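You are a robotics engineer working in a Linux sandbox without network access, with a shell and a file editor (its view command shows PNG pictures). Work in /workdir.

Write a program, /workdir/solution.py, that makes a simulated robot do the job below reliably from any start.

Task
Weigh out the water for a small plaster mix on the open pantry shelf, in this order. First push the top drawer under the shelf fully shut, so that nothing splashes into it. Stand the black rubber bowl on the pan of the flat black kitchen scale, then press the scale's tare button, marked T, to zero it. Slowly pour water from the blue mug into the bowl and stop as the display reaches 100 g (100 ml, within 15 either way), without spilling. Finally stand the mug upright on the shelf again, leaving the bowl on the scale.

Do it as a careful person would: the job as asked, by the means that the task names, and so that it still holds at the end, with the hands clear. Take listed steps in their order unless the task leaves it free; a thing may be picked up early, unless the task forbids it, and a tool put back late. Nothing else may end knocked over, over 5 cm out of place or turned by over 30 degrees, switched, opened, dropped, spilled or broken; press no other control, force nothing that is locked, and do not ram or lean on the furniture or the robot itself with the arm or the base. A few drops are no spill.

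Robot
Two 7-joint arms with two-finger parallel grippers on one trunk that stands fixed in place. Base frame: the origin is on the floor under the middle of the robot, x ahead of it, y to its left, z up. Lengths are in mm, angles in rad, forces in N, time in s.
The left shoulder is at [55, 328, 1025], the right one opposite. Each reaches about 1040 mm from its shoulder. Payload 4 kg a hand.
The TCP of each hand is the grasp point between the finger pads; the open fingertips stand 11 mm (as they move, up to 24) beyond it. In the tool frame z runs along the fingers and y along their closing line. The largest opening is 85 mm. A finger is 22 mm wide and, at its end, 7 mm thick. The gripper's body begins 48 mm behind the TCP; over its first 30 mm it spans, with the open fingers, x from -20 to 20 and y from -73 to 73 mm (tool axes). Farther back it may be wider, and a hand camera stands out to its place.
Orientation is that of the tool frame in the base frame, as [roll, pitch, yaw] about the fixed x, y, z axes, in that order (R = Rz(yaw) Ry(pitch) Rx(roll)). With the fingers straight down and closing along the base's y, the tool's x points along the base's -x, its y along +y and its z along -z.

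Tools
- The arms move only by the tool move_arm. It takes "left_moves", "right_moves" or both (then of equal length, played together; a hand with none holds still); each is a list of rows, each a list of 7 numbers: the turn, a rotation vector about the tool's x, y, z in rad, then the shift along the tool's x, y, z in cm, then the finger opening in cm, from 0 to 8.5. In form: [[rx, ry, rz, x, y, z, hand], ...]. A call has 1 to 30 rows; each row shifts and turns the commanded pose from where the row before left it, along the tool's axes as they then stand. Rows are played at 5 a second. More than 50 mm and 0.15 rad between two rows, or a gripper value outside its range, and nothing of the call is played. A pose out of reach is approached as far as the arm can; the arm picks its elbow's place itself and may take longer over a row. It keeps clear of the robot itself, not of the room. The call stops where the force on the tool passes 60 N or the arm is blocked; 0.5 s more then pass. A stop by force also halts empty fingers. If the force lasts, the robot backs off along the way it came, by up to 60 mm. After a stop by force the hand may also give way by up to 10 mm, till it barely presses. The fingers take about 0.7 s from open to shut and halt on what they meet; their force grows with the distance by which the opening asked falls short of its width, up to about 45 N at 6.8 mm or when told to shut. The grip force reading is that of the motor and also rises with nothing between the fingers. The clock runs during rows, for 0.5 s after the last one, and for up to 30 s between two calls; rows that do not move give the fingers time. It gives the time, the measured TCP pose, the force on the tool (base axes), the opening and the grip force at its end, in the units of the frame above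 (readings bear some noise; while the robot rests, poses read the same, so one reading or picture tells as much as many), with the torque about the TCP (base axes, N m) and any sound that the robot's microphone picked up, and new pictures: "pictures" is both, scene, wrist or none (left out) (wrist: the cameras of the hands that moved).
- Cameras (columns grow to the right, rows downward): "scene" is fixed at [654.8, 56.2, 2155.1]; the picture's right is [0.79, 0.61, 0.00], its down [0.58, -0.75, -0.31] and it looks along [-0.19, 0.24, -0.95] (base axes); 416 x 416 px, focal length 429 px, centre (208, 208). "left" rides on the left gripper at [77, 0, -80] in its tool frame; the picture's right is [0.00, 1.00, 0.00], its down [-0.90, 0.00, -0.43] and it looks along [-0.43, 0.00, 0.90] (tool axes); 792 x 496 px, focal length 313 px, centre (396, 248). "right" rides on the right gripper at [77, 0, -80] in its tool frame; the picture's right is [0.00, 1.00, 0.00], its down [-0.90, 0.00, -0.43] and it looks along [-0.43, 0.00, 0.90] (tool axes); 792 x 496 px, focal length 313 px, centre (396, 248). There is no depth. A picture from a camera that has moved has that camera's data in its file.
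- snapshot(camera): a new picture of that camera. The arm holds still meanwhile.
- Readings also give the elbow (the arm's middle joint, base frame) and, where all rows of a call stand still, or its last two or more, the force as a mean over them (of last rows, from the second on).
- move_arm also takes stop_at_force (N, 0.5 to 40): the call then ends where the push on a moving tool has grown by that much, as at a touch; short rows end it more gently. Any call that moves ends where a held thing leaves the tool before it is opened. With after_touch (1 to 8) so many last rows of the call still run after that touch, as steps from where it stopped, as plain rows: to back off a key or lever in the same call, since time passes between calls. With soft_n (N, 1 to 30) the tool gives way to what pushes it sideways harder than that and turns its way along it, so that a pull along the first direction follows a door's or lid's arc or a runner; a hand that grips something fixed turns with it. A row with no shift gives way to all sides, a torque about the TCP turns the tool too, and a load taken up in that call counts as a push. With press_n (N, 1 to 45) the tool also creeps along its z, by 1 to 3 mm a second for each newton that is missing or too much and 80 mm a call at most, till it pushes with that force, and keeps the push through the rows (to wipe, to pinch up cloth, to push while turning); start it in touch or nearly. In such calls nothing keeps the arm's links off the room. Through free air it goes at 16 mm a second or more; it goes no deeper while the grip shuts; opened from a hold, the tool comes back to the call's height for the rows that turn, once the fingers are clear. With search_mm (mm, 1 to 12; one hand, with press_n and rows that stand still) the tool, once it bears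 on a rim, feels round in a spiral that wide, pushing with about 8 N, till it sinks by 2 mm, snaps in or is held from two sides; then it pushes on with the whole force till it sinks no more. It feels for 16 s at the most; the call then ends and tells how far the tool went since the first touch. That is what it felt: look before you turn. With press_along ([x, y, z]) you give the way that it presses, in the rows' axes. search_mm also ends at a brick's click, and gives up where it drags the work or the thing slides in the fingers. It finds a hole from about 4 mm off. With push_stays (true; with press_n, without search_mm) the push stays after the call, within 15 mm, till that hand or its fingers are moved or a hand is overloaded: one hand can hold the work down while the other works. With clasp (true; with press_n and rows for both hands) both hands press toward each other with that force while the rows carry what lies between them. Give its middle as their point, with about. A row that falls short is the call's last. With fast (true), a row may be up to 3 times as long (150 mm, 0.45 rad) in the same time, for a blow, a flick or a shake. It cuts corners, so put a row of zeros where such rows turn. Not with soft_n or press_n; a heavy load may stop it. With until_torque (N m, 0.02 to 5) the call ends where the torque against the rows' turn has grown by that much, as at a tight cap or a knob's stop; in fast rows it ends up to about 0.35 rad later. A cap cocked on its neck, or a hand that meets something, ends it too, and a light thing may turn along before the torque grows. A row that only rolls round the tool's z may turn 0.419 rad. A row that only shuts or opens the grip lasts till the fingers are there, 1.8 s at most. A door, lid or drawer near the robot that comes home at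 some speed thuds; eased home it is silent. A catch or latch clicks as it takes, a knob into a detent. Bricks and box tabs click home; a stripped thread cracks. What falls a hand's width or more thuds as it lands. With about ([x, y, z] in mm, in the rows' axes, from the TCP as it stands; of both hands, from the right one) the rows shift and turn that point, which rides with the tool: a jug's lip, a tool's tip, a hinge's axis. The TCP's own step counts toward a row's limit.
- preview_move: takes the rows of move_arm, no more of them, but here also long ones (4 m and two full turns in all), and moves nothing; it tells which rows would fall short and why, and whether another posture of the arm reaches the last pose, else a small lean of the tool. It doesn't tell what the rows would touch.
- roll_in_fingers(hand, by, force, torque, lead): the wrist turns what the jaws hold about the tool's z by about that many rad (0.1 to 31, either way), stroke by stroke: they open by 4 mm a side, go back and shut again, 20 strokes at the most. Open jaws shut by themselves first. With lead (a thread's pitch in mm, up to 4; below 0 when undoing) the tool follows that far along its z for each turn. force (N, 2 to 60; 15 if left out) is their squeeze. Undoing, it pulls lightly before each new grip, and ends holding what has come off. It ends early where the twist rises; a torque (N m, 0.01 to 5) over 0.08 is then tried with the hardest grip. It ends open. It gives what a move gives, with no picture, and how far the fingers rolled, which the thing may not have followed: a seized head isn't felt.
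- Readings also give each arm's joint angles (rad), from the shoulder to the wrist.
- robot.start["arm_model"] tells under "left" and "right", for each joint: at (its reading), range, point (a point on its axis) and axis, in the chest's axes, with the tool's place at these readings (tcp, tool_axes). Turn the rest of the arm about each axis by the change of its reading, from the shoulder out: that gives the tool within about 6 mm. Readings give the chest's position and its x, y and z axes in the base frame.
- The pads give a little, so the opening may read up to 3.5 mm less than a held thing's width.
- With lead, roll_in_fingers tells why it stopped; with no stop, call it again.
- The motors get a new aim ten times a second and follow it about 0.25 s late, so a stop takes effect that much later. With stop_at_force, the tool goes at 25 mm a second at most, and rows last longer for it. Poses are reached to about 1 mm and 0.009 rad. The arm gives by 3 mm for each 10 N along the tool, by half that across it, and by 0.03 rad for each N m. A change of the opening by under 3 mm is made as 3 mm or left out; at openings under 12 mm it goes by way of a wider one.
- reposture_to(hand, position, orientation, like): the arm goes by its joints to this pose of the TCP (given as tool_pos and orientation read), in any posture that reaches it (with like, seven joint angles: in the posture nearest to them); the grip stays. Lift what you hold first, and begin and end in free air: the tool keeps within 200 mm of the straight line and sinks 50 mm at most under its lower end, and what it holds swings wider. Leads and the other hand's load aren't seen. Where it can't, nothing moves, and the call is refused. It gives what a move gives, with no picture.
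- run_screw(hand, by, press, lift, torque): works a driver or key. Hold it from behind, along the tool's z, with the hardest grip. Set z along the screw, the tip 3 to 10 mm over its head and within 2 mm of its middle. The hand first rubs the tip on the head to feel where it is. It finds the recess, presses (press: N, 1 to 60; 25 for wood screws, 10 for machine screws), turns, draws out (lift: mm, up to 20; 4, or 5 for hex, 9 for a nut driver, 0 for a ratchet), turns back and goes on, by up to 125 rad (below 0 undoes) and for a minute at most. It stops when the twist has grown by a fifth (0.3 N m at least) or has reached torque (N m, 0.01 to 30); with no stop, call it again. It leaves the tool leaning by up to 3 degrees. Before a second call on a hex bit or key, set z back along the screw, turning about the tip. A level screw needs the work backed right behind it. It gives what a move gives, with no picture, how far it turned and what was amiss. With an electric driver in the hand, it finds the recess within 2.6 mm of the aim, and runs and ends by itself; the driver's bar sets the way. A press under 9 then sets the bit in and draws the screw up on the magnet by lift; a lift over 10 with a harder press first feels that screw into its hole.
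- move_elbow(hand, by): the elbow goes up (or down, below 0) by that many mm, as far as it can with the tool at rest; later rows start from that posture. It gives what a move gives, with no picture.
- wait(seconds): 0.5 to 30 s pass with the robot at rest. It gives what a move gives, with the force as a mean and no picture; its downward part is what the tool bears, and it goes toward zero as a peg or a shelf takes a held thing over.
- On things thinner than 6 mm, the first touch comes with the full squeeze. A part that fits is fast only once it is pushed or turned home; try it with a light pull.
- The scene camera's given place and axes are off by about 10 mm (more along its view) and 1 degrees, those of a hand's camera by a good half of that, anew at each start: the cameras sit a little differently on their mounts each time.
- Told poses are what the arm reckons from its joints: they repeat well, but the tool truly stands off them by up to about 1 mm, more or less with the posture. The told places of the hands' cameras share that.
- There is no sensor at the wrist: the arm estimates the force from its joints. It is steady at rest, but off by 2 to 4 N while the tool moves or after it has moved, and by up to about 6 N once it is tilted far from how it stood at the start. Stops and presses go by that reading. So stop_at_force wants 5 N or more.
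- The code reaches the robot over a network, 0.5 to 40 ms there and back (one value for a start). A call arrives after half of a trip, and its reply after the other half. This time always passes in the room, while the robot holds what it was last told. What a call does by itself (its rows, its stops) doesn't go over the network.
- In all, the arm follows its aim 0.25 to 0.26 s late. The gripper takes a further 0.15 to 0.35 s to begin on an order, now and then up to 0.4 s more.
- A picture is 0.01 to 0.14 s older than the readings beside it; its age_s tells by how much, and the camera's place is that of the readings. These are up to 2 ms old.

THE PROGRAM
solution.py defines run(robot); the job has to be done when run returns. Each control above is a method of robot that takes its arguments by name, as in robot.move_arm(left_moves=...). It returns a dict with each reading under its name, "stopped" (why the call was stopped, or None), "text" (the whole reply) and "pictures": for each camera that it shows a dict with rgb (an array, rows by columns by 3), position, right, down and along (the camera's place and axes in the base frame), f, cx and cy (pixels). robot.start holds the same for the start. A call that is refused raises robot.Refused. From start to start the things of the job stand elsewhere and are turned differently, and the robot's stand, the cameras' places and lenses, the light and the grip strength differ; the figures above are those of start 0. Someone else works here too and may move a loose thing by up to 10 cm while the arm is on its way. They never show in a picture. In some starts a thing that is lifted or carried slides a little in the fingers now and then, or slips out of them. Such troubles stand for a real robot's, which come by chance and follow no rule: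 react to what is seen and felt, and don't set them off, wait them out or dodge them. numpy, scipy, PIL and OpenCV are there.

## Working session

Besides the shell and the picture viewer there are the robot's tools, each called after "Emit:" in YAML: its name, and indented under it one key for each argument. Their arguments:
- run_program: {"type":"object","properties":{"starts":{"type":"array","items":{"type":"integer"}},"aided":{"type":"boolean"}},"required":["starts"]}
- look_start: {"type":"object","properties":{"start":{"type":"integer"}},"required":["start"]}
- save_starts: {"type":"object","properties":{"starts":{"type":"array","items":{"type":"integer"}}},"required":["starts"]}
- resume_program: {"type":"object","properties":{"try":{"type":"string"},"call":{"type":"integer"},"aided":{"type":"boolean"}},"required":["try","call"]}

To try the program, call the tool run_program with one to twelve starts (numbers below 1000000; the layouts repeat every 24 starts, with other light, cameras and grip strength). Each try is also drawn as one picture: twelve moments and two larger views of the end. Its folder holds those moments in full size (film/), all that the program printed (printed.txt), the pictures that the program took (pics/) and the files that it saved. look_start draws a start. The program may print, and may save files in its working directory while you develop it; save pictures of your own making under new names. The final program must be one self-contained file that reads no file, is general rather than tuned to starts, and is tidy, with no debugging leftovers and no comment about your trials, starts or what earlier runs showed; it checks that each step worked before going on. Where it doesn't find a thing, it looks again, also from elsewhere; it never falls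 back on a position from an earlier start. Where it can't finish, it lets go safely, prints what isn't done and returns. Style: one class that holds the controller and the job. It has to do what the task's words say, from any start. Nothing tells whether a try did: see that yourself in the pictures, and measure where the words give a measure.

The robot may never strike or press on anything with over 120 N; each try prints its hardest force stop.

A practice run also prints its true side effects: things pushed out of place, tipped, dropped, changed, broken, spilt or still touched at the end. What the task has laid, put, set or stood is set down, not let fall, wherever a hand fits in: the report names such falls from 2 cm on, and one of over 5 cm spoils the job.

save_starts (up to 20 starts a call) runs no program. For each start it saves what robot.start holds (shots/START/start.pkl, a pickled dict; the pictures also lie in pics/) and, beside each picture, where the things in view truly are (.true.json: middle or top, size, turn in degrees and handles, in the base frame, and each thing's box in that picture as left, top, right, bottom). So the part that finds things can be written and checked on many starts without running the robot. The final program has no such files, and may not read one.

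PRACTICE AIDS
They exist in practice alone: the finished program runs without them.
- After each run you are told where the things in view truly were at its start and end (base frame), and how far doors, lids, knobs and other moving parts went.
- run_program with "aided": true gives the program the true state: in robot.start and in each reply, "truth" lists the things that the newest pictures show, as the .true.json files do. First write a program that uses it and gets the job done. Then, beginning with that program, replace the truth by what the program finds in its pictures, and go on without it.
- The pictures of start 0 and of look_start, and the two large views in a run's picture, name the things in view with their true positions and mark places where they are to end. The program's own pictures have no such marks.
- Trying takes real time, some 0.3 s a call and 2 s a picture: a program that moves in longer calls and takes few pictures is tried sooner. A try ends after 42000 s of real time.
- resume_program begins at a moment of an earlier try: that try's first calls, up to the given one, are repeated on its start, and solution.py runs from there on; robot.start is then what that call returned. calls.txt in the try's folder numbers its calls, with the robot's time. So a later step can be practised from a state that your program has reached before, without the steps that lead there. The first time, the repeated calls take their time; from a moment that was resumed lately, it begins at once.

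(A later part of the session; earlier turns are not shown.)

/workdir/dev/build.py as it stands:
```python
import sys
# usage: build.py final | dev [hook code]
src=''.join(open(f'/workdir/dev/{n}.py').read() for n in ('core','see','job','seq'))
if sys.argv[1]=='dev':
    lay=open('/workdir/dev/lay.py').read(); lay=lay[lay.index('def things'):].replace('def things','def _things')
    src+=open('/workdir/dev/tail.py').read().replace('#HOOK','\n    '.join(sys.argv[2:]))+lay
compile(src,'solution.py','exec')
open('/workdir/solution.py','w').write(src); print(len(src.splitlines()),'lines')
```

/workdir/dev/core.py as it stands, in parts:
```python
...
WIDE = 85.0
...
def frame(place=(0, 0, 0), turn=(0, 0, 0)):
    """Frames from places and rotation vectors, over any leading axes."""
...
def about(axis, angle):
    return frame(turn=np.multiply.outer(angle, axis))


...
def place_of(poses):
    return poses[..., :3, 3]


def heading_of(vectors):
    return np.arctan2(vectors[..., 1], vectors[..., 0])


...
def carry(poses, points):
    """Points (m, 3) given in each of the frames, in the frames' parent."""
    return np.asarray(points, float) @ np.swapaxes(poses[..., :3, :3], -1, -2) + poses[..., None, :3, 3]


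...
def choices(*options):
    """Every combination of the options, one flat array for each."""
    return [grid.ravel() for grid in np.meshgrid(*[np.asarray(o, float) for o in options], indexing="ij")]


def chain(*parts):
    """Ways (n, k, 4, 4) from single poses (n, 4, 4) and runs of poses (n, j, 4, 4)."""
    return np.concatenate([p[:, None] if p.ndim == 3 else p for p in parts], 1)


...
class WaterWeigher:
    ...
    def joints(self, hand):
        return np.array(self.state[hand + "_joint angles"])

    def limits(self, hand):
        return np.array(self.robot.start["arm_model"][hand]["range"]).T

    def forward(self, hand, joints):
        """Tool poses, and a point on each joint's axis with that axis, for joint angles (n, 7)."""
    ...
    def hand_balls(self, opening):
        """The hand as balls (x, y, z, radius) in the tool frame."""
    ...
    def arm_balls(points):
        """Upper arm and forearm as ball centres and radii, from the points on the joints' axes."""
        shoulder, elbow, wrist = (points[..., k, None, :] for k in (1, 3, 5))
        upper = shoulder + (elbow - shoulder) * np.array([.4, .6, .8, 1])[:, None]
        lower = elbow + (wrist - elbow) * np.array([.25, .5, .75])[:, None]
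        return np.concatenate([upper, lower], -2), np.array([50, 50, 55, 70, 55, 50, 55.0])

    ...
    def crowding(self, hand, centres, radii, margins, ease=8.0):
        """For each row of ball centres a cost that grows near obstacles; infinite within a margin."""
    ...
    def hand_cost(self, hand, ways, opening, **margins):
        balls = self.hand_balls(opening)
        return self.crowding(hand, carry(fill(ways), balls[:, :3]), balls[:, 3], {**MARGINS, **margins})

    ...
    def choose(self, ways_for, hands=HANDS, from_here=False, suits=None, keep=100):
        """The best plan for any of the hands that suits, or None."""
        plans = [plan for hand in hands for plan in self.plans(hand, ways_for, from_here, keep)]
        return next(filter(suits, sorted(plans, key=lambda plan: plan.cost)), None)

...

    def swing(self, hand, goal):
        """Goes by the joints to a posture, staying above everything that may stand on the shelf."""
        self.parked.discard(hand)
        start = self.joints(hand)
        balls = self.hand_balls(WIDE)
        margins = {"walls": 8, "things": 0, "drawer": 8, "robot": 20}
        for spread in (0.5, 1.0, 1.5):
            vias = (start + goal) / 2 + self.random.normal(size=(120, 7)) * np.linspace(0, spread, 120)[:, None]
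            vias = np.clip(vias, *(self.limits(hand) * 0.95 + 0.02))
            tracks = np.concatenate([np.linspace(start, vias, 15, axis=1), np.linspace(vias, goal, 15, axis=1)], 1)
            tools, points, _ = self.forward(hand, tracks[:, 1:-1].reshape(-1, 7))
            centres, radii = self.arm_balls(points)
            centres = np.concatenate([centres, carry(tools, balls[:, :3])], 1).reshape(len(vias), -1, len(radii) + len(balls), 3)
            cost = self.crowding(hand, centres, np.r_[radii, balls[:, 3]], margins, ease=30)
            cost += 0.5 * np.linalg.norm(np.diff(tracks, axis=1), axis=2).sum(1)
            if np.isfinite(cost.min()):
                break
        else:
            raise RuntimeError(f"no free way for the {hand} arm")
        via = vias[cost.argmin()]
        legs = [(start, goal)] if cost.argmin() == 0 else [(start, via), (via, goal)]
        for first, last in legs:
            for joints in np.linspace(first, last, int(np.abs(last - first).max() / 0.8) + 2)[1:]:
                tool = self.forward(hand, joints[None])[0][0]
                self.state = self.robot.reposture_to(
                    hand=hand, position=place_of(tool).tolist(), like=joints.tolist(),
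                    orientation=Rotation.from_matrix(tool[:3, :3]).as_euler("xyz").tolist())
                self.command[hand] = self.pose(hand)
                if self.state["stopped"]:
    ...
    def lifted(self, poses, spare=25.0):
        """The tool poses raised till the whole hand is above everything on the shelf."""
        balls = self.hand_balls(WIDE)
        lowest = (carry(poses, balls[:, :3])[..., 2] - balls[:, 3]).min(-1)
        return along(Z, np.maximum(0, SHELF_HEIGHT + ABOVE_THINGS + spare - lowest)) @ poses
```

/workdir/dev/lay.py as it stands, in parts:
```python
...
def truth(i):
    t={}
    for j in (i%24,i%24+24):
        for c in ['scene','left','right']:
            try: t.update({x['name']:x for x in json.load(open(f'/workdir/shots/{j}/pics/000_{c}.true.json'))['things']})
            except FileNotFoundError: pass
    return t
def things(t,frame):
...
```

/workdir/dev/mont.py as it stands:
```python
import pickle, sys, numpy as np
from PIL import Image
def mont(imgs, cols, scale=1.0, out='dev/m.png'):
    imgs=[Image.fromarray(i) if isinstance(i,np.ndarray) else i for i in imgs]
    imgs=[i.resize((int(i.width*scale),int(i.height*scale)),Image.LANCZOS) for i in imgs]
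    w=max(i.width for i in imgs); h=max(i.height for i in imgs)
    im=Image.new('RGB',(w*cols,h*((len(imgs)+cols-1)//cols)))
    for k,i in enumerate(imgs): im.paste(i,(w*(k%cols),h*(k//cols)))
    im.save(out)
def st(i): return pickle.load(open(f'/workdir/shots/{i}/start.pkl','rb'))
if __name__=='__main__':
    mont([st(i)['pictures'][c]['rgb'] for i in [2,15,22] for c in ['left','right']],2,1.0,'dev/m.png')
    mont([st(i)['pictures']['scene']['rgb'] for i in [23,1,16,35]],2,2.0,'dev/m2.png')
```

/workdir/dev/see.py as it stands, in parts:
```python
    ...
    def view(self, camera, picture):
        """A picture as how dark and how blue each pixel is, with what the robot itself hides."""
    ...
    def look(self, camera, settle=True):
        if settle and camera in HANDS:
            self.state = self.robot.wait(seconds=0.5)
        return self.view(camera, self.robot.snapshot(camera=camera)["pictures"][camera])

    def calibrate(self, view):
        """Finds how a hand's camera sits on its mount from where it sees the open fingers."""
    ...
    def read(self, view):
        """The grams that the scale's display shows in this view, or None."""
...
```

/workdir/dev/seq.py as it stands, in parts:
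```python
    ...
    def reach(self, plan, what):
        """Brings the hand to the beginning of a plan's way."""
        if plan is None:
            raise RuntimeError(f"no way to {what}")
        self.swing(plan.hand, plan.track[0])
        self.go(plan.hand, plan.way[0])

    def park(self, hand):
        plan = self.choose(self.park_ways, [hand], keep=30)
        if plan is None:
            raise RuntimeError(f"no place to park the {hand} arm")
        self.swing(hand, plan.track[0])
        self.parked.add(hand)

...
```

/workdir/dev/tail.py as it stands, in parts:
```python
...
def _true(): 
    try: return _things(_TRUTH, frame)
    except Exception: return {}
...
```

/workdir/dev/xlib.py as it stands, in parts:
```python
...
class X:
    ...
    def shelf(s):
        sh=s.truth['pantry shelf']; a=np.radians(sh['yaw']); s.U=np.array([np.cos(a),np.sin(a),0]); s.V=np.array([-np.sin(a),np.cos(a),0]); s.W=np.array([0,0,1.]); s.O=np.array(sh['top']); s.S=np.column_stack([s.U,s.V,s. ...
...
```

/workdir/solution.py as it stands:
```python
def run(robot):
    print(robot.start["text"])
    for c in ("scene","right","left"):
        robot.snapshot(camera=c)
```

Emit:
resume_program:
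  try: "013_start9"
  call: 33

```text
start 9: the program ran to its end; ended at 58 s after 3 calls; force stops 1, the hardest at 83 N; side effects: none; picture: runs/014_start9/film.png
truly, at the start (base frame, mm): top pantry drawer middle [718.0, 15.0, 805.0], slid to 100.0 (shut 0.0, open 430.0); rubber bowl middle [621.0, -349.0, 1064.0], turned -7.0 degrees; kitchen scale pan top [728.0, -164.0, 1052.0], turned -90.0 degrees; mug middle [743.0, 13.0, 1081.0], turned -167.0 degrees; kitchen scale middle [710.0, -164.0, 1043.0], turned -90.0 degrees
truly, at the end (base frame, mm): top pantry drawer middle [718.0, 15.0, 805.0], slid to 100.0 (shut 0.0, open 430.0); rubber bowl middle [621.0, -349.0, 1064.0], turned -7.0 degrees; kitchen scale pan top [728.0, -164.0, 1052.0], turned -90.0 degrees; mug middle [743.0, 13.0, 1081.0], turned -167.0 degrees; kitchen scale middle [710.0, -164.0, 1043.0], turned -90.0 degrees
truly, parts that move: top pantry drawer slides from 0 (shut) to 430 (open) mm: 100 at the start, 100 to 100 on the way, 100 at the end
time: 58.1
left_tool_pos: [351.5, 623.9, 1331.0]
left_orientation: [-3.141, -1.045, 0.785]
left_ft_force: [-2.9, 2.5, 1.7]
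left_ft_torque: [-0.27, 0.15, -0.52]
left_grip_width: 85.2
left_grip_force: 0.0
left_joint angles: [-0.672, -0.391, 0.065, 1.73, 0.086, 0.759, -0.07]
left_elbow: [-68.8, 235.0, 1414.0]
right_tool_pos: [544.3, -457.5, 1321.5]
right_orientation: [-2.74, -0.763, -0.663]
right_ft_force: [-5.7, -0.4, 1.9]
right_ft_torque: [-0.15, 0.23, -0.31]
right_grip_width: 85.2
right_grip_force: 0.5
right_joint angles: [-0.85, -0.063, -0.417, 1.361, -0.297, 1.038, -0.035]
right_elbow: [36.1, -312.1, 1445.2]
chest position: [-0.1, -0.1, 1024.9]
chest axes: [[1.0, 0.0004, 0.0003], [-0.0004, 1.0, 0.0002], [-0.0003, -0.0002, 1.0]]
stops so far: 1, the hardest at 83 N
stopped (right hand): the force on the tool passed its limit at 83 N (the readings are from after the stop); the commanded pose is now the measured one
```

```bash
cd /workdir; ls runs/014_start9 runs/014_start9/pics; python3 - <<'EOF'
from PIL import Image
import glob
fs=sorted(glob.glob('/workdir/runs/014_start9/pics/*.png'))
print(fs)
ims=[Image.open(f).convert('RGB') for f in fs[-3:]]
W=sum(i.width for i in ims); H=max(i.height for i in ims)
m=Image.new('RGB',(W,H)); x=0
for i in ims: m.paste(i,(x,0)); x+=i.width
m.save('/workdir/dev/m.png')
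EOF
```

```text
runs/014_start9:
calls.txt
film
film.png
pics
printed.txt
solution.py

runs/014_start9/pics:
044_scene.json
044_scene.png
045_right.json
045_right.png
046_left.json
046_left.png
['/workdir/runs/014_start9/pics/044_scene.png', '/workdir/runs/014_start9/pics/045_right.png', '/workdir/runs/014_start9/pics/046_left.png']
```

View /workdir/dev/m.png

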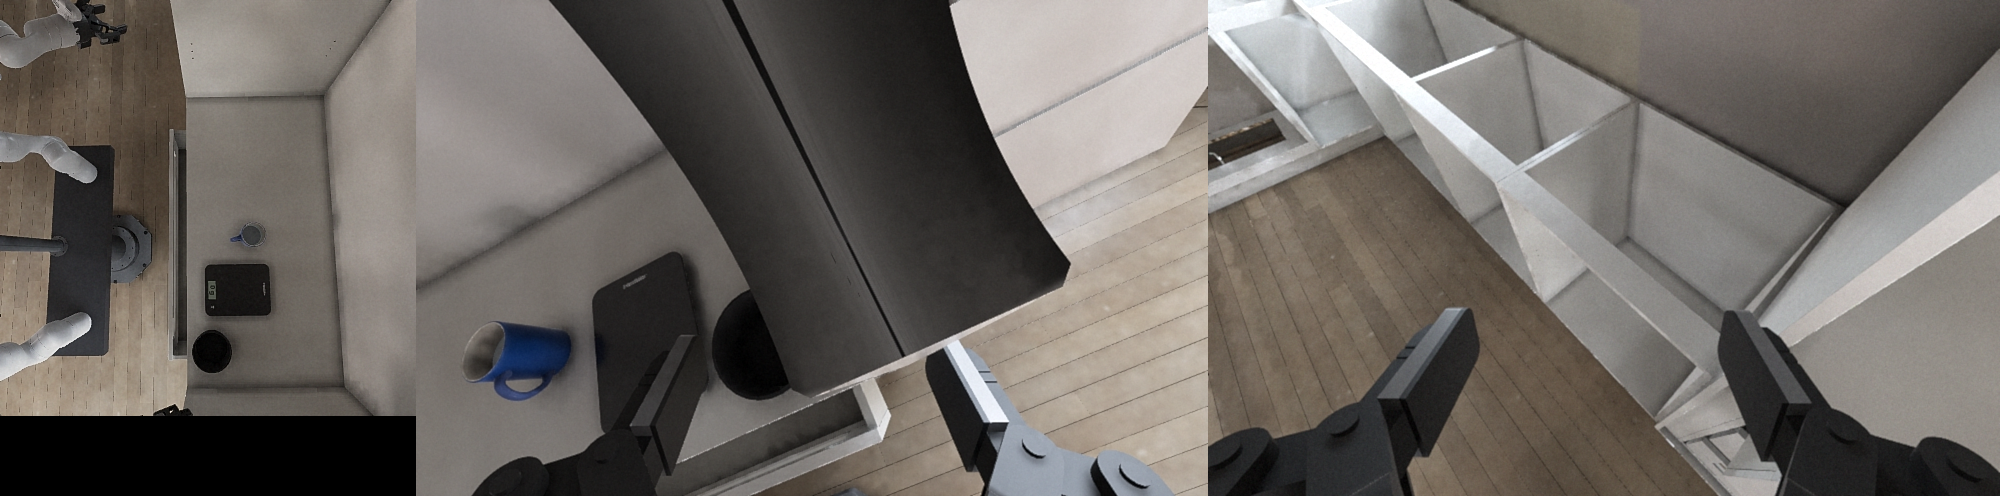

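```bash
cd /workdir; cat dev/v0.py; cat dev/lay.py; python3 - <<'EOF'
exec(open('/workdir/dev/v0.py').read())
import glob
for i in range(24):
    T=lay.things(lay.truth(i),frame); b=T['bay']; print(i, place_of(b).round(), round(np.degrees(heading_of(b[:3,1]))), 'robot in bay', place_of(np.linalg.inv(b)).round())
EOF
```

```text
import sys,time,pickle,json; sys.path.insert(0,'/workdir/dev')
import lay
from mont import mont
exec(''.join(open(f'/workdir/dev/{n}.py').read() for n in ('core','see','job','seq')))
np.set_printoptions(precision=1, suppress=True, linewidth=200)
class Fake:
    def __init__(s,i): s.start=pickle.load(open(f'/workdir/shots/{i}/start.pkl','rb'))
def draw(w,view,rgb,items,z=2,mask=None):
    im=np.array(rgb)
    if mask: im=np.where(np.isnan(w.feature(view,mask))[...,None],im*0.6+(60,0,0),im).astype(np.uint8)
    im=cv2.resize(im,None,fx=z,fy=z,interpolation=cv2.INTER_CUBIC)
    for name,pose in items:
        m,n,s,_=w.trace(view,name,pose[None])
        for p,q in zip(m[0],n[0]):
            if np.isfinite(p).all() and np.isfinite(q).all() and np.abs(p).max()<5000:
                p=(p+.5)*z-.5; cv2.line(im,tuple(np.int32(p*16)),tuple(np.int32((p+q*4)*16)),(255,255,0),1,cv2.LINE_AA,4)
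    return im
def err(a,b):
    d=np.linalg.inv(a)@b; return np.r_[d[:3,3],np.degrees(turn_of(d))]
def oldpic(f):
    j=json.load(open(f[:-4]+'.json')); j['rgb']=cv2.imread(f)[...,::-1].copy(); return j
def oldview(w,f,width=85.2):
    p=oldpic(f); cam=f.split('_')[-1][:-4]; w.state=dict(w.state)
    if cam!='scene':
        axes=np.transpose([p['right'],p['down'],p['along']]); T=frame(p['position'],Rotation.from_matrix(axes).as_rotvec())@np.linalg.inv(CAMERA)
        w.state[cam+'_tool_pos']=T[:3,3]; w.state[cam+'_orientation']=Rotation.from_matrix(T[:3,:3]).as_euler('xyz'); w.state[cam+'_grip_width']=width
    v=w.view(cam,p)
    if cam!='scene': v.robot=[b for b in v.robot if len(b)>1]
    return v,p['rgb']
def pads(w,v):
    hand=v.camera; tool=v.told@np.linalg.inv(CAMERA); w.mount[hand]=np.eye(4)
    P=v.told@frame(np.column_stack(choices(np.arange(-12,13,1.5),np.arange(-12,13,1.5),np.arange(-20,21,2.5))))@np.linalg.inv(CAMERA)
    p,s=w.search(v,'pads',P)
    p,q=w.align(v,'pads',p,(4,4,6,.005,.005,.005),pivot=p@CAMERA,reach=1.6)
    w.mount[hand]=np.linalg.inv(v.told)@tool@np.linalg.inv(p)@v.told
    return s,q,tool
import pickle, json, numpy as np
def truth(i):
    t={}
    for j in (i%24,i%24+24):
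        for c in ['scene','left','right']:
            try: t.update({x['name']:x for x in json.load(open(f'/workdir/shots/{j}/pics/000_{c}.true.json'))['things']})
            except FileNotFoundError: pass
    return t
def things(t,frame):
    out={}
    if 'top pantry drawer' in t:
        d=t['top pantry drawer']; a=-np.array(d['axis']); a/=np.linalg.norm(a); yaw=np.arctan2(a[1],a[0])-np.pi/2
        U=np.array([np.cos(yaw),np.sin(yaw),0]); c=np.array(d['handles'][0])+a*(219+d['now'])-U*13.1; c[2]=1034
        out['bay']=frame(c,(0,0,yaw))
    if 'rubber bowl' in t:
        b=t['rubber bowl']; out['bowl']=frame([*b['centre'][:2],b['foot_top_z'][0]])
    if 'mug' in t:
        m=t['mug']; a=np.radians(m['yaw']); out['mug']=frame([m['centre'][0]-19*np.cos(a),m['centre'][1]-19*np.sin(a),m['foot_top_z'][0]],(0,0,a))
    if 'kitchen scale' in t:
        s=t['kitchen scale']; out['scale']=frame([*s['centre'][:2],1034],(0,0,np.radians(s['yaw'])))
    elif 'kitchen scale pan' in t:
        s=t['kitchen scale pan']; out['scale']=frame([*s['top'][:2],1034],(0,0,np.radians(s['yaw'])))@frame((0,-18,0))
    return out
0 [ 576.  545. 1034.] 45 robot in bay [  -22.  -793. -1034.]
1 [ 943.   78. 1034.] 0 robot in bay [   78.  -943. -1034.]
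2 [ 793.   28. 1034.] 0 robot in bay [   28.  -793. -1034.]
3 [ 793.  -22. 1034.] 0 robot in bay [  -22.  -793. -1034.]
4 [ 793.   78. 1034.] 0 robot in bay [   78.  -793. -1034.]
5 [ 793.   28. 1034.] 0 robot in bay [   28.  -793. -1034.]
6 [ 793.   28. 1034.] 0 robot in bay [   28.  -793. -1034.]
7 [ 793.   78. 1034.] 0 robot in bay [   78.  -793. -1034.]
8 [ 793.   78. 1034.] 0 robot in bay [   78.  -793. -1034.]
9 [ 793.   28. 1034.] 0 robot in bay [   28.  -793. -1034.]
10 [ 793.   28. 1034.] 0 robot in bay [   28.  -793. -1034.]
11 [ 793.   28. 1034.] 0 robot in bay [   28.  -793. -1034.]
12 [ 843.  -22. 1034.] 0 robot in bay [  -22.  -843. -1034.]
13 [ 793.   78. 1034.] 0 robot in bay [   78.  -793. -1034.]
14 [ 843.   28. 1034.] 0 robot in bay [   28.  -843. -1034.]
15 [ 616. -576. 1034.] -45 robot in bay [   28.  -843. -1034.]
16 [ 793.   28. 1034.] 0 robot in bay [   28.  -793. -1034.]
17 [ 793.  -22. 1034.] 0 robot in bay [  -22.  -793. -1034.]
18 [ 793.  -22. 1034.] 0 robot in bay [  -22.  -793. -1034.]
19 [ 793.   28. 1034.] 0 robot in bay [   28.  -793. -1034.]
20 [ 843.   78. 1034.] 0 robot in bay [   78.  -843. -1034.]
21 [ 843.   28. 1034.] 0 robot in bay [   28.  -843. -1034.]
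22 [ 793.  -72. 1034.] 0 robot in bay [  -72.  -793. -1034.]
23 [ 576.  545. 1034.] 45 robot in bay [  -22.  -793. -1034.]
```

```bash
cd /workdir; cat > dev/hook1.py <<'EOF'
def _explore(w):
    w.things['bay'] = _true()['bay'] if 'bay' in _true() else None
    bay = w.things['bay']; w.wall_doubt = 0; w.rail = -340
    for hand in HANDS: w.calibrate(w.view(hand, w.state['pictures'][hand]))
    for hand in HANDS: w.go(hand, w.lifted(w.command[hand], 50))
    for hand, eyes in (('left', [((-100, -450, 380), (-508, -300, 420)), ((-250, -520, 450), (-508, -300, 450)), ((-100, -400, 450), (0, 200, 750))]),
                       ('right', [((100, -450, 380), (508, -300, 420)), ((250, -520, 450), (508, -300, 450)), ((50, -300, 350), (508, -330, 380))])):
        for eye, at in eyes:
            def ways(hand):
                e = np.array(eye, float) + np.transpose(choices((-40, 0, 40), (-40, 0, 40), (-40, 0, 40)))
                d = np.array(at) - e
                E = bay @ frame(e) @ aim(heading_of(d), -np.arctan2(d[:, 2], np.hypot(d[:, 0], d[:, 1])))
                W = chain(E @ about(Y, CAMERA_DIP) @ frame(-place_of(CAMERA)))
                return W, np.linalg.norm(e - eye, axis=1) / 50 + w.hand_cost(hand, W, WIDE, walls=120)
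            p = w.choose(ways, [hand])
            if not p: print('no plan', eye); continue
            try:
                w.reach(p, 'x'); w.look(hand)
            except Exception as e: print(e)
        w.park(hand)
EOF
python3 - <<'EOF'
import subprocess
subprocess.run(['python3','dev/build.py','dev','global MARGINS','_explore(w); return'],cwd='/workdir')
s=open('/workdir/solution.py').read()
s=s.replace('margins = {"walls": 8, "things": 0','margins = {"walls": 100, "things": 0')
open('/workdir/solution.py','w').write(s+open('/workdir/dev/hook1.py').read())
EOF
cat shots/2/pics/000_scene.true.json | head -40
```

```text
1422 lines
{"time_s": 0.0, "things": [{"name": "top pantry drawer", "centre": [718.0, 15.0, 805.0], "handles": [[474.0, 15.0, 954.0]], "moves": "slides", "axis": [-1.0, 0.0, 0.0], "now": 100.0, "shut_open": [0.0, 430.0], "box": [45, 180, 338, 362]}, {"name": "rubber bowl", "centre": [601.0, -8.0, 1064.0], "size": [120.0, 117.0, 60.0], "yaw": -163.0, "tilt": 0, "foot_top_z": [1034.0, 1094.0], "box": [184, 200, 236, 252]}, {"name": "kitchen scale pan", "top": [728.0, 166.0, 1052.0], "size": [146.0, 140.0], "yaw": -90.0}, {"name": "kitchen scale tare button", "centre": [624.0, 111.0, 1053.0], "handles": [[624.0, 111.0, 1055.0]], "moves": "slides", "axis": [0.0, 0.0, -1.0], "now": -0.0, "shut_open": [0.0, 2.0], "box": [170, 196, 177, 203]}, {"name": "mug", "centre": [635.0, 371.0, 1081.0], "size": [116.0, 78.0, 95.0], "yaw": 23.0, "tilt": 0, "foot_top_z": [1034.0, 1129.0], "handles": [[685.0, 392.0, 1089.0]], "box": [67, 124, 107, 173]}, {"name": "pantry shelf", "top": [796.0, 29.0, 1034.0], "size": [920.0, 440.0], "yaw": -90.0}, {"name": "kitchen scale", "centre": [710.0, 166.0, 1043.0], "size": [170.0, 220.0, 18.0], "yaw": -90.0, "tilt": 0, "foot_top_z":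 [1034.0, 1052.0], "box": [126, 121, 218, 211]}]}
```

Emit:
run_program:
  starts: [2]
  aided: true

```text
start 2: the program crashed; ended at 43 s after 23 calls; force stops 0; side effects: none; picture: runs/015_start2/film.png
truly, at the start (base frame, mm): top pantry drawer middle [718.0, 15.0, 805.0], slid to 100.0 (shut 0.0, open 430.0); rubber bowl middle [601.0, -8.0, 1064.0], turned -163.0 degrees; kitchen scale pan top [728.0, 166.0, 1052.0], turned -90.0 degrees; kitchen scale tare button middle [624.0, 111.0, 1053.0], slid to -0.0 (shut 0.0, open 2.0); mug middle [635.0, 371.0, 1081.0], turned 23.0 degrees; pantry shelf top [796.0, 29.0, 1034.0], turned -90.0 degrees; kitchen scale middle [710.0, 166.0, 1043.0], turned -90.0 degrees
truly, at the end (base frame, mm): top pantry drawer middle [718.0, 15.0, 805.0], slid to 100.0 (shut 0.0, open 430.0); rubber bowl middle [601.0, -8.0, 1064.0], turned -163.0 degrees; kitchen scale pan top [728.0, 166.0, 1052.0], turned -90.0 degrees; kitchen scale tare button middle [624.0, 111.0, 1053.0], slid to -0.0 (shut 0.0, open 2.0); mug middle [635.0, 371.0, 1081.0], turned 23.0 degrees; pantry shelf top [796.0, 29.0, 1034.0], turned -90.0 degrees
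truly, parts that move: top pantry drawer slides from 0 (shut) to 430 (open) mm: 100 at the start, 100 to 100 on the way, 100 at the end; kitchen scale tare button slides from 0 (shut) to 2 (open) mm: -0 at the start, -0 to -0 on the way, -0 at the end
[    0|  0.0]   mount left [-5.7 -2.3 -1.3] [ 0.2 -0.5  0. ] 0.84
[    0|  0.0]   mount right [ 1.   3.2 -3.8] [ 0.2 -0.2  0.2] 0.78
[    4|  3.0] PLAN ways left 3.1 [-201.5 -412.7  354.7] veer 87 dip -31 []
it found no way there; nothing moved
[   18| 16.6] PLAN ways left 1.0 [-330.2 -451.6  414.9] veer 43 dip -26 []
[   29| 27.4] PLAN ways left 1.1 [ -81.9 -291.5  465.2] veer 17 dip -52 []
Traceback (most recent call last):
  File "solution.py", line 1402, in run
    _explore(w); return
    ~~~~~~~~^^^
  File "solution.py", line 1442, in _explore
    w.park(hand)
    ~~~~~~^^^^^^
  File "solution.py", line 990, in park
    self.swing(hand, plan.track[0])
    ~~~~~~~~~~^^^^^^^^^^^^^^^^^^^^^
  File "solution.py", line 507, in swing
    raise RuntimeError(f"no free way for the {hand} arm")
RuntimeError: no free way for the left arm
```

```bash
cd /workdir; ls runs/015_start2 runs/015_start2/pics; python3 dev/vv.py 2 1 015_start2:3,4
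```

```text
runs/015_start2:
calls.txt
film
film.png
pics
printed.txt
solution.py
view001.pkl
view002.pkl
view003.pkl
view004.pkl

runs/015_start2/pics:
000_left.json
000_left.png
000_right.json
000_right.png
000_scene.json
000_scene.png
018_left.json
018_left.png
030_left.json
030_left.png
```

View /workdir/dev/m.png

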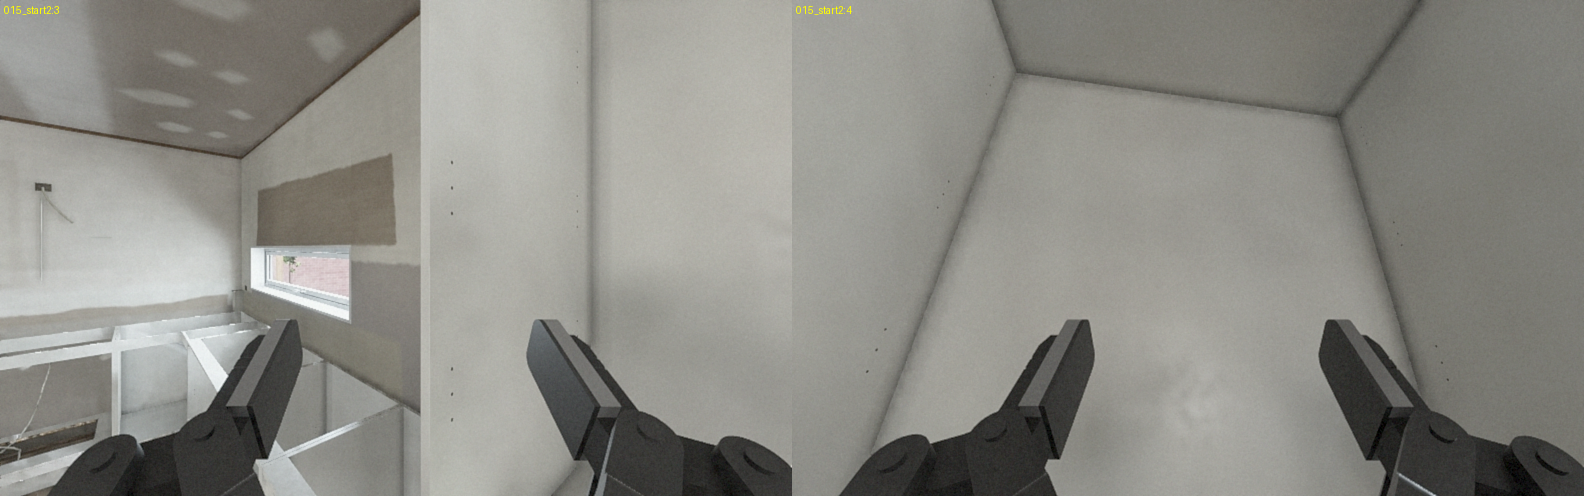

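```bash
cd /workdir; cat dev/ed.py; python3 - <<'EOF'
exec(open('/workdir/dev/ed.py').read())
s=open('/workdir/dev/core.py').read()
a=s.index('    def swing(self, hand, goal):'); b=s.index('        legs = [(start, goal)]')
new='''    def detour_cost(self, hand, vias, goal, count):
        """The cost of going by the joints to a posture through each of the vias, looked at in so many steps."""
        tracks = np.concatenate([np.linspace(self.joints(hand), vias, count, axis=1),
                                 np.linspace(vias, goal, count, axis=1)], 1)
        tools, points, _ = self.forward(hand, tracks[:, 1:-1].reshape(-1, 7))
        (centres, radii), balls = self.arm_balls(points), self.hand_balls(WIDE)
        centres = np.concatenate([centres, carry(tools, balls[:, :3])], 1)
        margins = {"walls": 7, "things": 0, "drawer": 7, "robot": 20}
        cost = self.crowding(hand, centres, np.r_[radii, balls[:, 3]], margins, ease=35).reshape(len(vias), -1)
        return cost.max(1) + 3 * cost.mean(1) + 0.5 * np.linalg.norm(np.diff(tracks, axis=1), axis=2).sum(1)

    def swing(self, hand, goal):
        """Goes by the joints to a posture, staying above everything that may stand on the shelf."""
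        self.parked.discard(hand)
        start = self.joints(hand)
        for spread in (0.5, 1.0, 1.5):
            vias = (start + goal) / 2 + self.random.normal(size=(120, 7)) * np.linspace(0, spread, 120)[:, None]
            vias = np.clip(vias, *(self.limits(hand) * 0.95 + 0.02))
            best = np.argsort(self.detour_cost(hand, vias, goal, 12))[:16]
            cost = self.detour_cost(hand, vias[best], goal, 90)
            if np.isfinite(cost.min()):
                break
        else:
            raise RuntimeError(f"no free way for the {hand} arm")
        via = vias[best[cost.argmin()]]
'''
s=s[:a]+new+s[b:]
s=s.replace('legs = [(start, goal)] if cost.argmin() == 0 else','legs = [(start, goal)] if best[cost.argmin()] == 0 else')
open('/workdir/dev/core.py','w').write(s)
EOF
cat dev/dryall.sh; for r in 007 008 010 011; do ls runs/${r}_start2/pics | grep png | tr '\n' ' '; echo; done; grep -n "READ\|pour" runs/013_start5/printed.txt | tail -40; grep -n "READ" runs/013_start4/printed.txt | tail -30
```

```text
def sub(f, a, b, n=1):
    f='/workdir/dev/'+f; s=open(f).read(); assert s.count(a)==n,(f,a,s.count(a)); open(f,'w').write(s.replace(a,b))
def cut(f, a, b, new=''):
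    f='/workdir/dev/'+f; s=open(f).read(); i=s.index(a); j=s.index(b,i) if b else len(s); open(f,'w').write(s[:i]+new+s[j:])
cd /workdir; (timeout 570 python3 dev/dry.py $1 0 1 2 3 4 5 6 7 8 9 10 11 > /tmp/a.txt 2>&1 &  timeout 570 python3 dev/dry.py $1 12 13 14 15 16 17 18 19 20 21 22 23 > /tmp/b.txt 2>&1; wait); cat /tmp/a.txt /tmp/b.txt | grep -v "display last" | uniq -c | sed 's/draw.*tare:[lr][0-9.]*//; s/^ *1 //' | tr '\n' ' ' | sed 's/=====/\n/g' | cut -c1-330
000_left.png 000_right.png 000_scene.png 016_scene.png 017_left.png 018_right.png 027_right.png 034_right.png 036_right.png 039_right.png 041_right.png 049_scene.png 055_left.png 057_left.png 061_left.png 063_left.png 066_left.png 067_scene.png 069_left.png 073_left.png 078_scene.png 085_left.png 088_left.png 093_left.png 096_scene.png 102_left.png 104_left.png 111_right.png 115_left.png 117_left.png 120_left.png 122_right.png 124_right.png 126_right.png 129_right.png 131_right.png 133_right.png 135_right.png 137_right.png 139_right.png 141_right.png 144_right.png 145_left.png 147_right.png 149_right.png 151_right.png 153_right.png 155_right.png 156_left.png 158_right.png 160_right.png 163_right.png 166_left.png 171_left.png 179_scene.png 
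122_right.png 124_right.png 126_right.png 128_right.png 130_right.png 132_right.png 135_right.png 137_right.png 141_right.png 142_left.png 
098_scene.png 099_scene.png 106_left.png 115_left.png 123_left.png 127_right.png 129_right.png 131_right.png 133_right.png 135_right.png 137_right.png 140_right.png 143_right.png 146_right.png 
099_scene.png 100_scene.png 104_left.png 114_left.png 122_left.png 126_right.png 128_right.png 130_right.png 132_right.png 134_right.png 136_right.png 139_right.png 142_right.png 145_right.png 
58:[  240|169.8]   v16 READ 0 (0.78,) 
63:[  249|176.1] == pour
65:[  250|176.1] PLAN pour_ways left 8.5 [-429.1  -15.7   50. ] veer 6 dip 20 [30, -14]
69:[  264|188.4] PLAN pour_ways left 7.9 [-423.   -17.5   50. ] veer 0 dip 20 [30, -14]
78:[  305|214.7]   v20 READ 0 (0.96,) tilt 0.0
82:[  486|230.7]   v24 READ 0 (0.96,) tilt 18.4
84:[  549|232.4]   v26 READ 0 (0.96,) tilt 24.3
86:[  665|234.2]   v28 READ 0 (0.96,) tilt 29.9
88:[  790|236.0]   v30 READ 0 (0.96,) tilt 34.9
90:[  925|237.8]   v32 READ 0 (0.96,) tilt 39.3
92:[ 1031|239.4]   v34 READ 0 (0.96,) tilt 43.3
94:[ 1139|241.0]   v36 READ 0 (0.96,) tilt 46.8
96:[ 1282|242.5]   v38 READ 11 (0.94,) tilt 49.9
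98:[ 1466|244.1]   v40 READ 30 (0.93,) tilt 52.7
100:[ 1668|245.6]   v42 READ 43 (0.95,) tilt 55.3
102:[ 1863|247.4]   v44 READ 61 (0.96,) tilt 58.0
104:[ 2034|249.0]   v46 READ 77 (0.94,) tilt 60.6
106:[ 2191|250.6]   v48 READ 89 (0.93,) tilt 62.5
108:[ 2337|252.2]   v50 READ 96 (0.92,) tilt 63.5
110:[ 2454|253.8]   v52 READ 92 (0.92,) tilt 64.3
112:[ 2550|255.3]   v54 READ 97 (0.91,) tilt 65.1
114:[ 2641|256.9]   v56 READ 101 (0.97,) tilt 65.8
116:[ 2729|258.5]   v58 READ 105 (0.96,) tilt 66.6
117:[ 2904|265.1]   v59 READ 108 (0.96,) tilt 52.6
63:[  242|161.6]   v16 READ 0 (0.96,) 
83:[  305|205.7]   v20 READ None (0.24,) tilt 0.0
106:[  376|255.7]   v24 READ None (0.21,) tilt 0.0
129:[  455|311.2]   v28 READ None (0.33,) tilt 0.0
153:[  550|374.3]   v32 READ 0 (1.0,) tilt 0.0
157:[  634|388.9]   v36 READ 0 (0.99,) tilt 18.4
159:[  693|390.7]   v38 READ 0 (0.99,) tilt 24.3
161:[  817|392.4]   v40 READ 0 (0.99,) tilt 29.9
163:[  943|394.2]   v42 READ 0 (0.99,) tilt 34.9
165:[ 1060|396.0]   v44 READ 0 (0.99,) tilt 39.3
167:[ 1174|397.8]   v46 READ 0 (1.0,) tilt 43.3
169:[ 1297|399.5]   v48 READ 0 (0.99,) tilt 46.8
171:[ 1494|401.4]   v50 READ 18 (0.97,) tilt 49.9
173:[ 1691|403.0]   v52 READ 33 (0.99,) tilt 52.7
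175:[ 1860|404.6]   v54 READ 45 (0.96,) tilt 55.3
177:[ 2016|406.2]   v56 READ 59 (0.99,) tilt 58.0
179:[ 2176|407.8]   v58 READ 74 (0.98,) tilt 60.6
181:[ 2327|409.4]   v60 READ 88 (0.96,) tilt 62.7
183:[ 2482|410.9]   v62 READ 97 (0.99,) tilt 63.8
185:[ 2639|412.5]   v64 READ None (0.86,) tilt 64.6
186:[ 2655|412.5]   v65 READ None (0.87,) tilt 64.6
187:[ 2671|412.5]   v66 READ None (0.86,) tilt 64.6
212:[ 3035|488.3]   v72 READ 98 (0.99,) tilt 0.0
```

```bash
cd /workdir; cat dev/w1.py; python3 - <<'EOF'
from PIL import Image
fs=[f'/workdir/runs/011_start2/pics/{n}_right.png' for n in (130,132,134,136,139,142)]
ims=[Image.open(f).convert('RGB') for f in fs]
m=Image.new('RGB',(792*2,496*3))
for k,i in enumerate(ims): m.paste(i,(792*(k%2),496*(k//2)))
m.save('/workdir/dev/m.png')
EOF
cat runs/011_start2/printed.txt | tail -30
```

```text
# crops round the bowl from the watcher: w1.py run grams-range
exec(open('/workdir/dev/vv.py').read())
import re
def reads(run):
    return [(int(m[1]),m[2],float(m[3])) for m in re.finditer(r'v(\d+) READ (\S+) .*tilt ([\d.]+)',open(f'/workdir/runs/{run}/printed.txt').read())]
def crop(run,n,t,size=150,px=380,z=40):
    w,v=load(run,n); c,s=w.project(v,carry(np.linalg.inv(w.eye(v))@w.things['bowl'],[(0,0,z)])); r=float(s[0,0]*size)
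    M=np.float32([[px/2/r,0,px/2-c[0,0]*px/2/r],[0,px/2/r,px/2-c[0,1]*px/2/r]])
    return label(bright(cv2.warpAffine(v.rgb,M,(px,px),flags=cv2.INTER_CUBIC),.75),f'{run[4:]}:{n} {t}')
if sys.argv[0].endswith('w1.py'):
    ims=[]
    if sys.argv[1]=='last':
        for run in sys.argv[2:]:
            R=[r for r in reads(run) if r[2]>30]
            if R: ims.append(crop(run,R[-1][0],f'{R[-1][1]}g {R[-1][2]}'))
    else:
        for run in sys.argv[1:]: ims+=[crop(run,n,f'{g}g {t}') for n,g,t in reads(run) if t>45][:16]
    mont(ims,4,1.0,'/workdir/dev/m.png')
again 10.428365116488473
again 10.346218532330909
t=136.9 clasp left [-336.6 -179.4   70.5] F [-1.0, -1.6, -0.3] [0.08, -0.18, 0.13] w 78.1 29.1 stop None []
t=142.0 lift left [-335.9 -178.9  156.8] F [0.4, -0.1, -6.7] [0.09, -0.1, 0.04] w 78.1 29.3 stop None []
t=145.9 over left [-176.1  -78.9  156.1] F [1.3, -0.3, -5.9] [-0.03, 0.06, 0.06] w 77.3 27.3 stop None []
HOLD [[0.64063, 0.08183, 0.76348, 0.0], [0.0526, -0.99665, 0.06269, 0.0], [0.76604, 0.0, -0.64279, 70.0], [0.0, 0.0, 0.0, 1.0]] -0.9652744859904342 -0.23662270783811756 -59.99999999999999
{'name': 'mug', 'centre': [736.0, 199.0, 1164.0], 'size': [116.0, 78.0, 95.0], 'yaw': -14.0, 'tilt': 2, 'foot_top_z': [1115.0, 1214.0], 'handles': [[789.0, 186.0, 1170.0]]}
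153.8 46
155.1 49
156.4 52
157.8 55
159.4 59
161.1 63
162.8 65
```

View /workdir/dev/m.png

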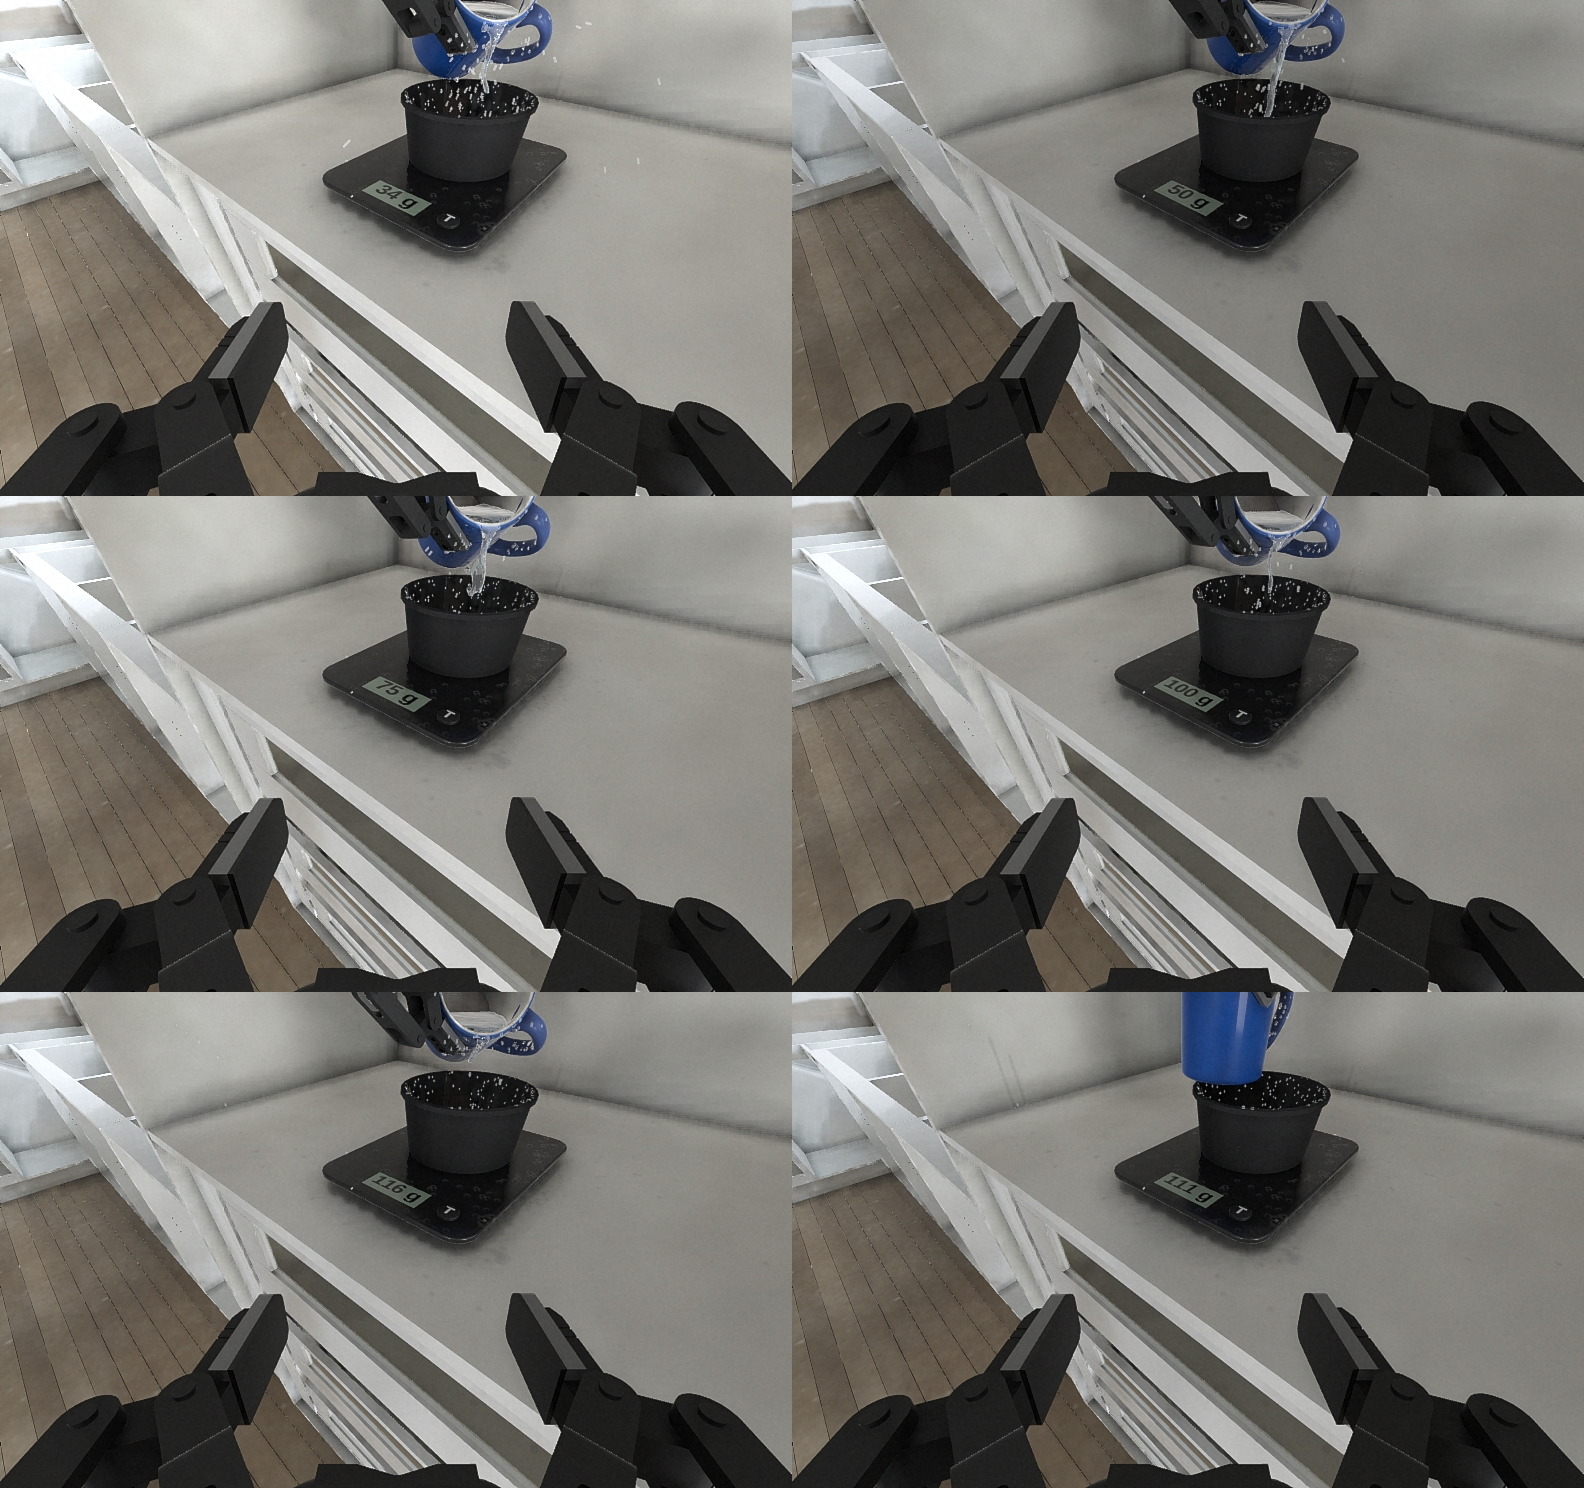

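```bash
cd /workdir; python3 dev/w1.py 013_start5; cat dev/w2.py; python3 dev/w2.py 2>&1 | tail -30; sed -n 1,200p runs/013_start5/calls.txt | awk 'NR>105' | tr '\n' ';'
```

```text
exec(open('/workdir/dev/vv.py').read())
for run in sys.argv[1:]:
    out=[]
    for f in sorted(glob.glob(f'/workdir/runs/{run}/view*.pkl')):
        d=pickle.load(open(f,'rb'))
        if not d['load'] or d['camera']!=d['load']['hand'] or 'aside' not in d['load']: continue
        w,v=loadf(f); M=w.pose(v.camera)@np.linalg.inv(w.load.hold); t=np.degrees(np.arccos(M[2,2]))
        if t<42: continue
        B=v.T['bowl']; u=M[:3,2]*(1,1,0); u/=np.linalg.norm(u); dn=u*M[2,2]-Z*np.sin(t*DEG)
        lip=place_of(M)+M[:3,2]*95+dn*39-place_of(B); foot=lip-M[:3,2]*95; s=np.cross(Z,u)
        out.append(f'{t:.0f}: lip {lip@u:.0f},{lip@s:.0f},{lip[2]-60:.0f} foot {foot@u:.0f},{foot[2]-60:.0f}'); hd=np.degrees(heading_of(u))
    print(run,f'dir {hd:.0f}',' | '.join(out[::2][:7]))
106 188.4 s snapshot;107 191.1 s move_arm;108 195.3 s move_arm;109 196.3 s wait;110 196.4 s snapshot;111 197.6 s move_arm;112 200.7 s move_arm;113 202.4 s move_arm;114 204.9 s reposture_to;115 207.3 s reposture_to;116 209.3 s reposture_to;117 211.4 s reposture_to;118 212.1 s move_arm;119 213.7 s move_arm;120 214.7 s wait;121 214.7 s snapshot;122 220.4 s move_arm;123 220.4 s snapshot;124 226.8 s move_arm;125 226.9 s snapshot;126 229.1 s move_arm;127 229.1 s snapshot;128 230.7 s move_arm;129 230.7 s snapshot;130 230.9 s snapshot;131 232.4 s move_arm;132 232.5 s snapshot;133 232.6 s snapshot;134 234.2 s move_arm;135 234.2 s snapshot;136 234.4 s snapshot;137 236.0 s move_arm;138 236.0 s snapshot;139 236.2 s snapshot;140 237.8 s move_arm;141 237.8 s snapshot;142 238.0 s snapshot;143 239.4 s move_arm;144 239.4 s snapshot;145 239.6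 s snapshot;146 241.0 s move_arm;147 241.0 s snapshot;148 241.1 s snapshot;149 242.5 s move_arm;150 242.5 s snapshot;151 242.7 s snapshot;152 244.1 s move_arm;153 244.1 s snapshot;154 244.2 s snapshot;155 245.6 s move_arm;156 245.7 s snapshot;157 245.8 s snapshot;158 247.4 s move_arm;159 247.4 s snapshot;160 247.6 s snapshot;161 249.0 s move_arm;162 249.0 s snapshot;163 249.2 s snapshot;164 250.6 s move_arm;165 250.6 s snapshot;166 250.8 s snapshot;167 252.2 s move_arm;168 252.2 s snapshot;169 252.4 s snapshot;170 253.8 s move_arm;171 253.8 s snapshot;172 253.9 s snapshot;173 255.3 s move_arm;174 255.4 s snapshot;175 255.5 s snapshot;176 256.9 s move_arm;177 256.9 s snapshot;178 257.1 s snapshot;179 258.5 s move_arm;180 258.5 s snapshot;181 262.6 s move_arm;182 265.1 s wait;183 265.1 s snapshot;184 271.8 s move_arm;185 272.7 s move_arm;186 273.9 s move_arm;187 273.9 s snapshot;188 280.3 s move_arm;189 280.3 s snapshot;190 282.7 s move_arm;191 284.8 s move_arm;192 285.9 s move_arm;193 289.8 s move_arm;194 292.0 s move_arm;195 294.4 s reposture_to;196 297.0 s reposture_to;197 299.6 s reposture_to;198 301.5 s reposture_to;199 303.5 s reposture_to;200 303.5 s snapshot;
```

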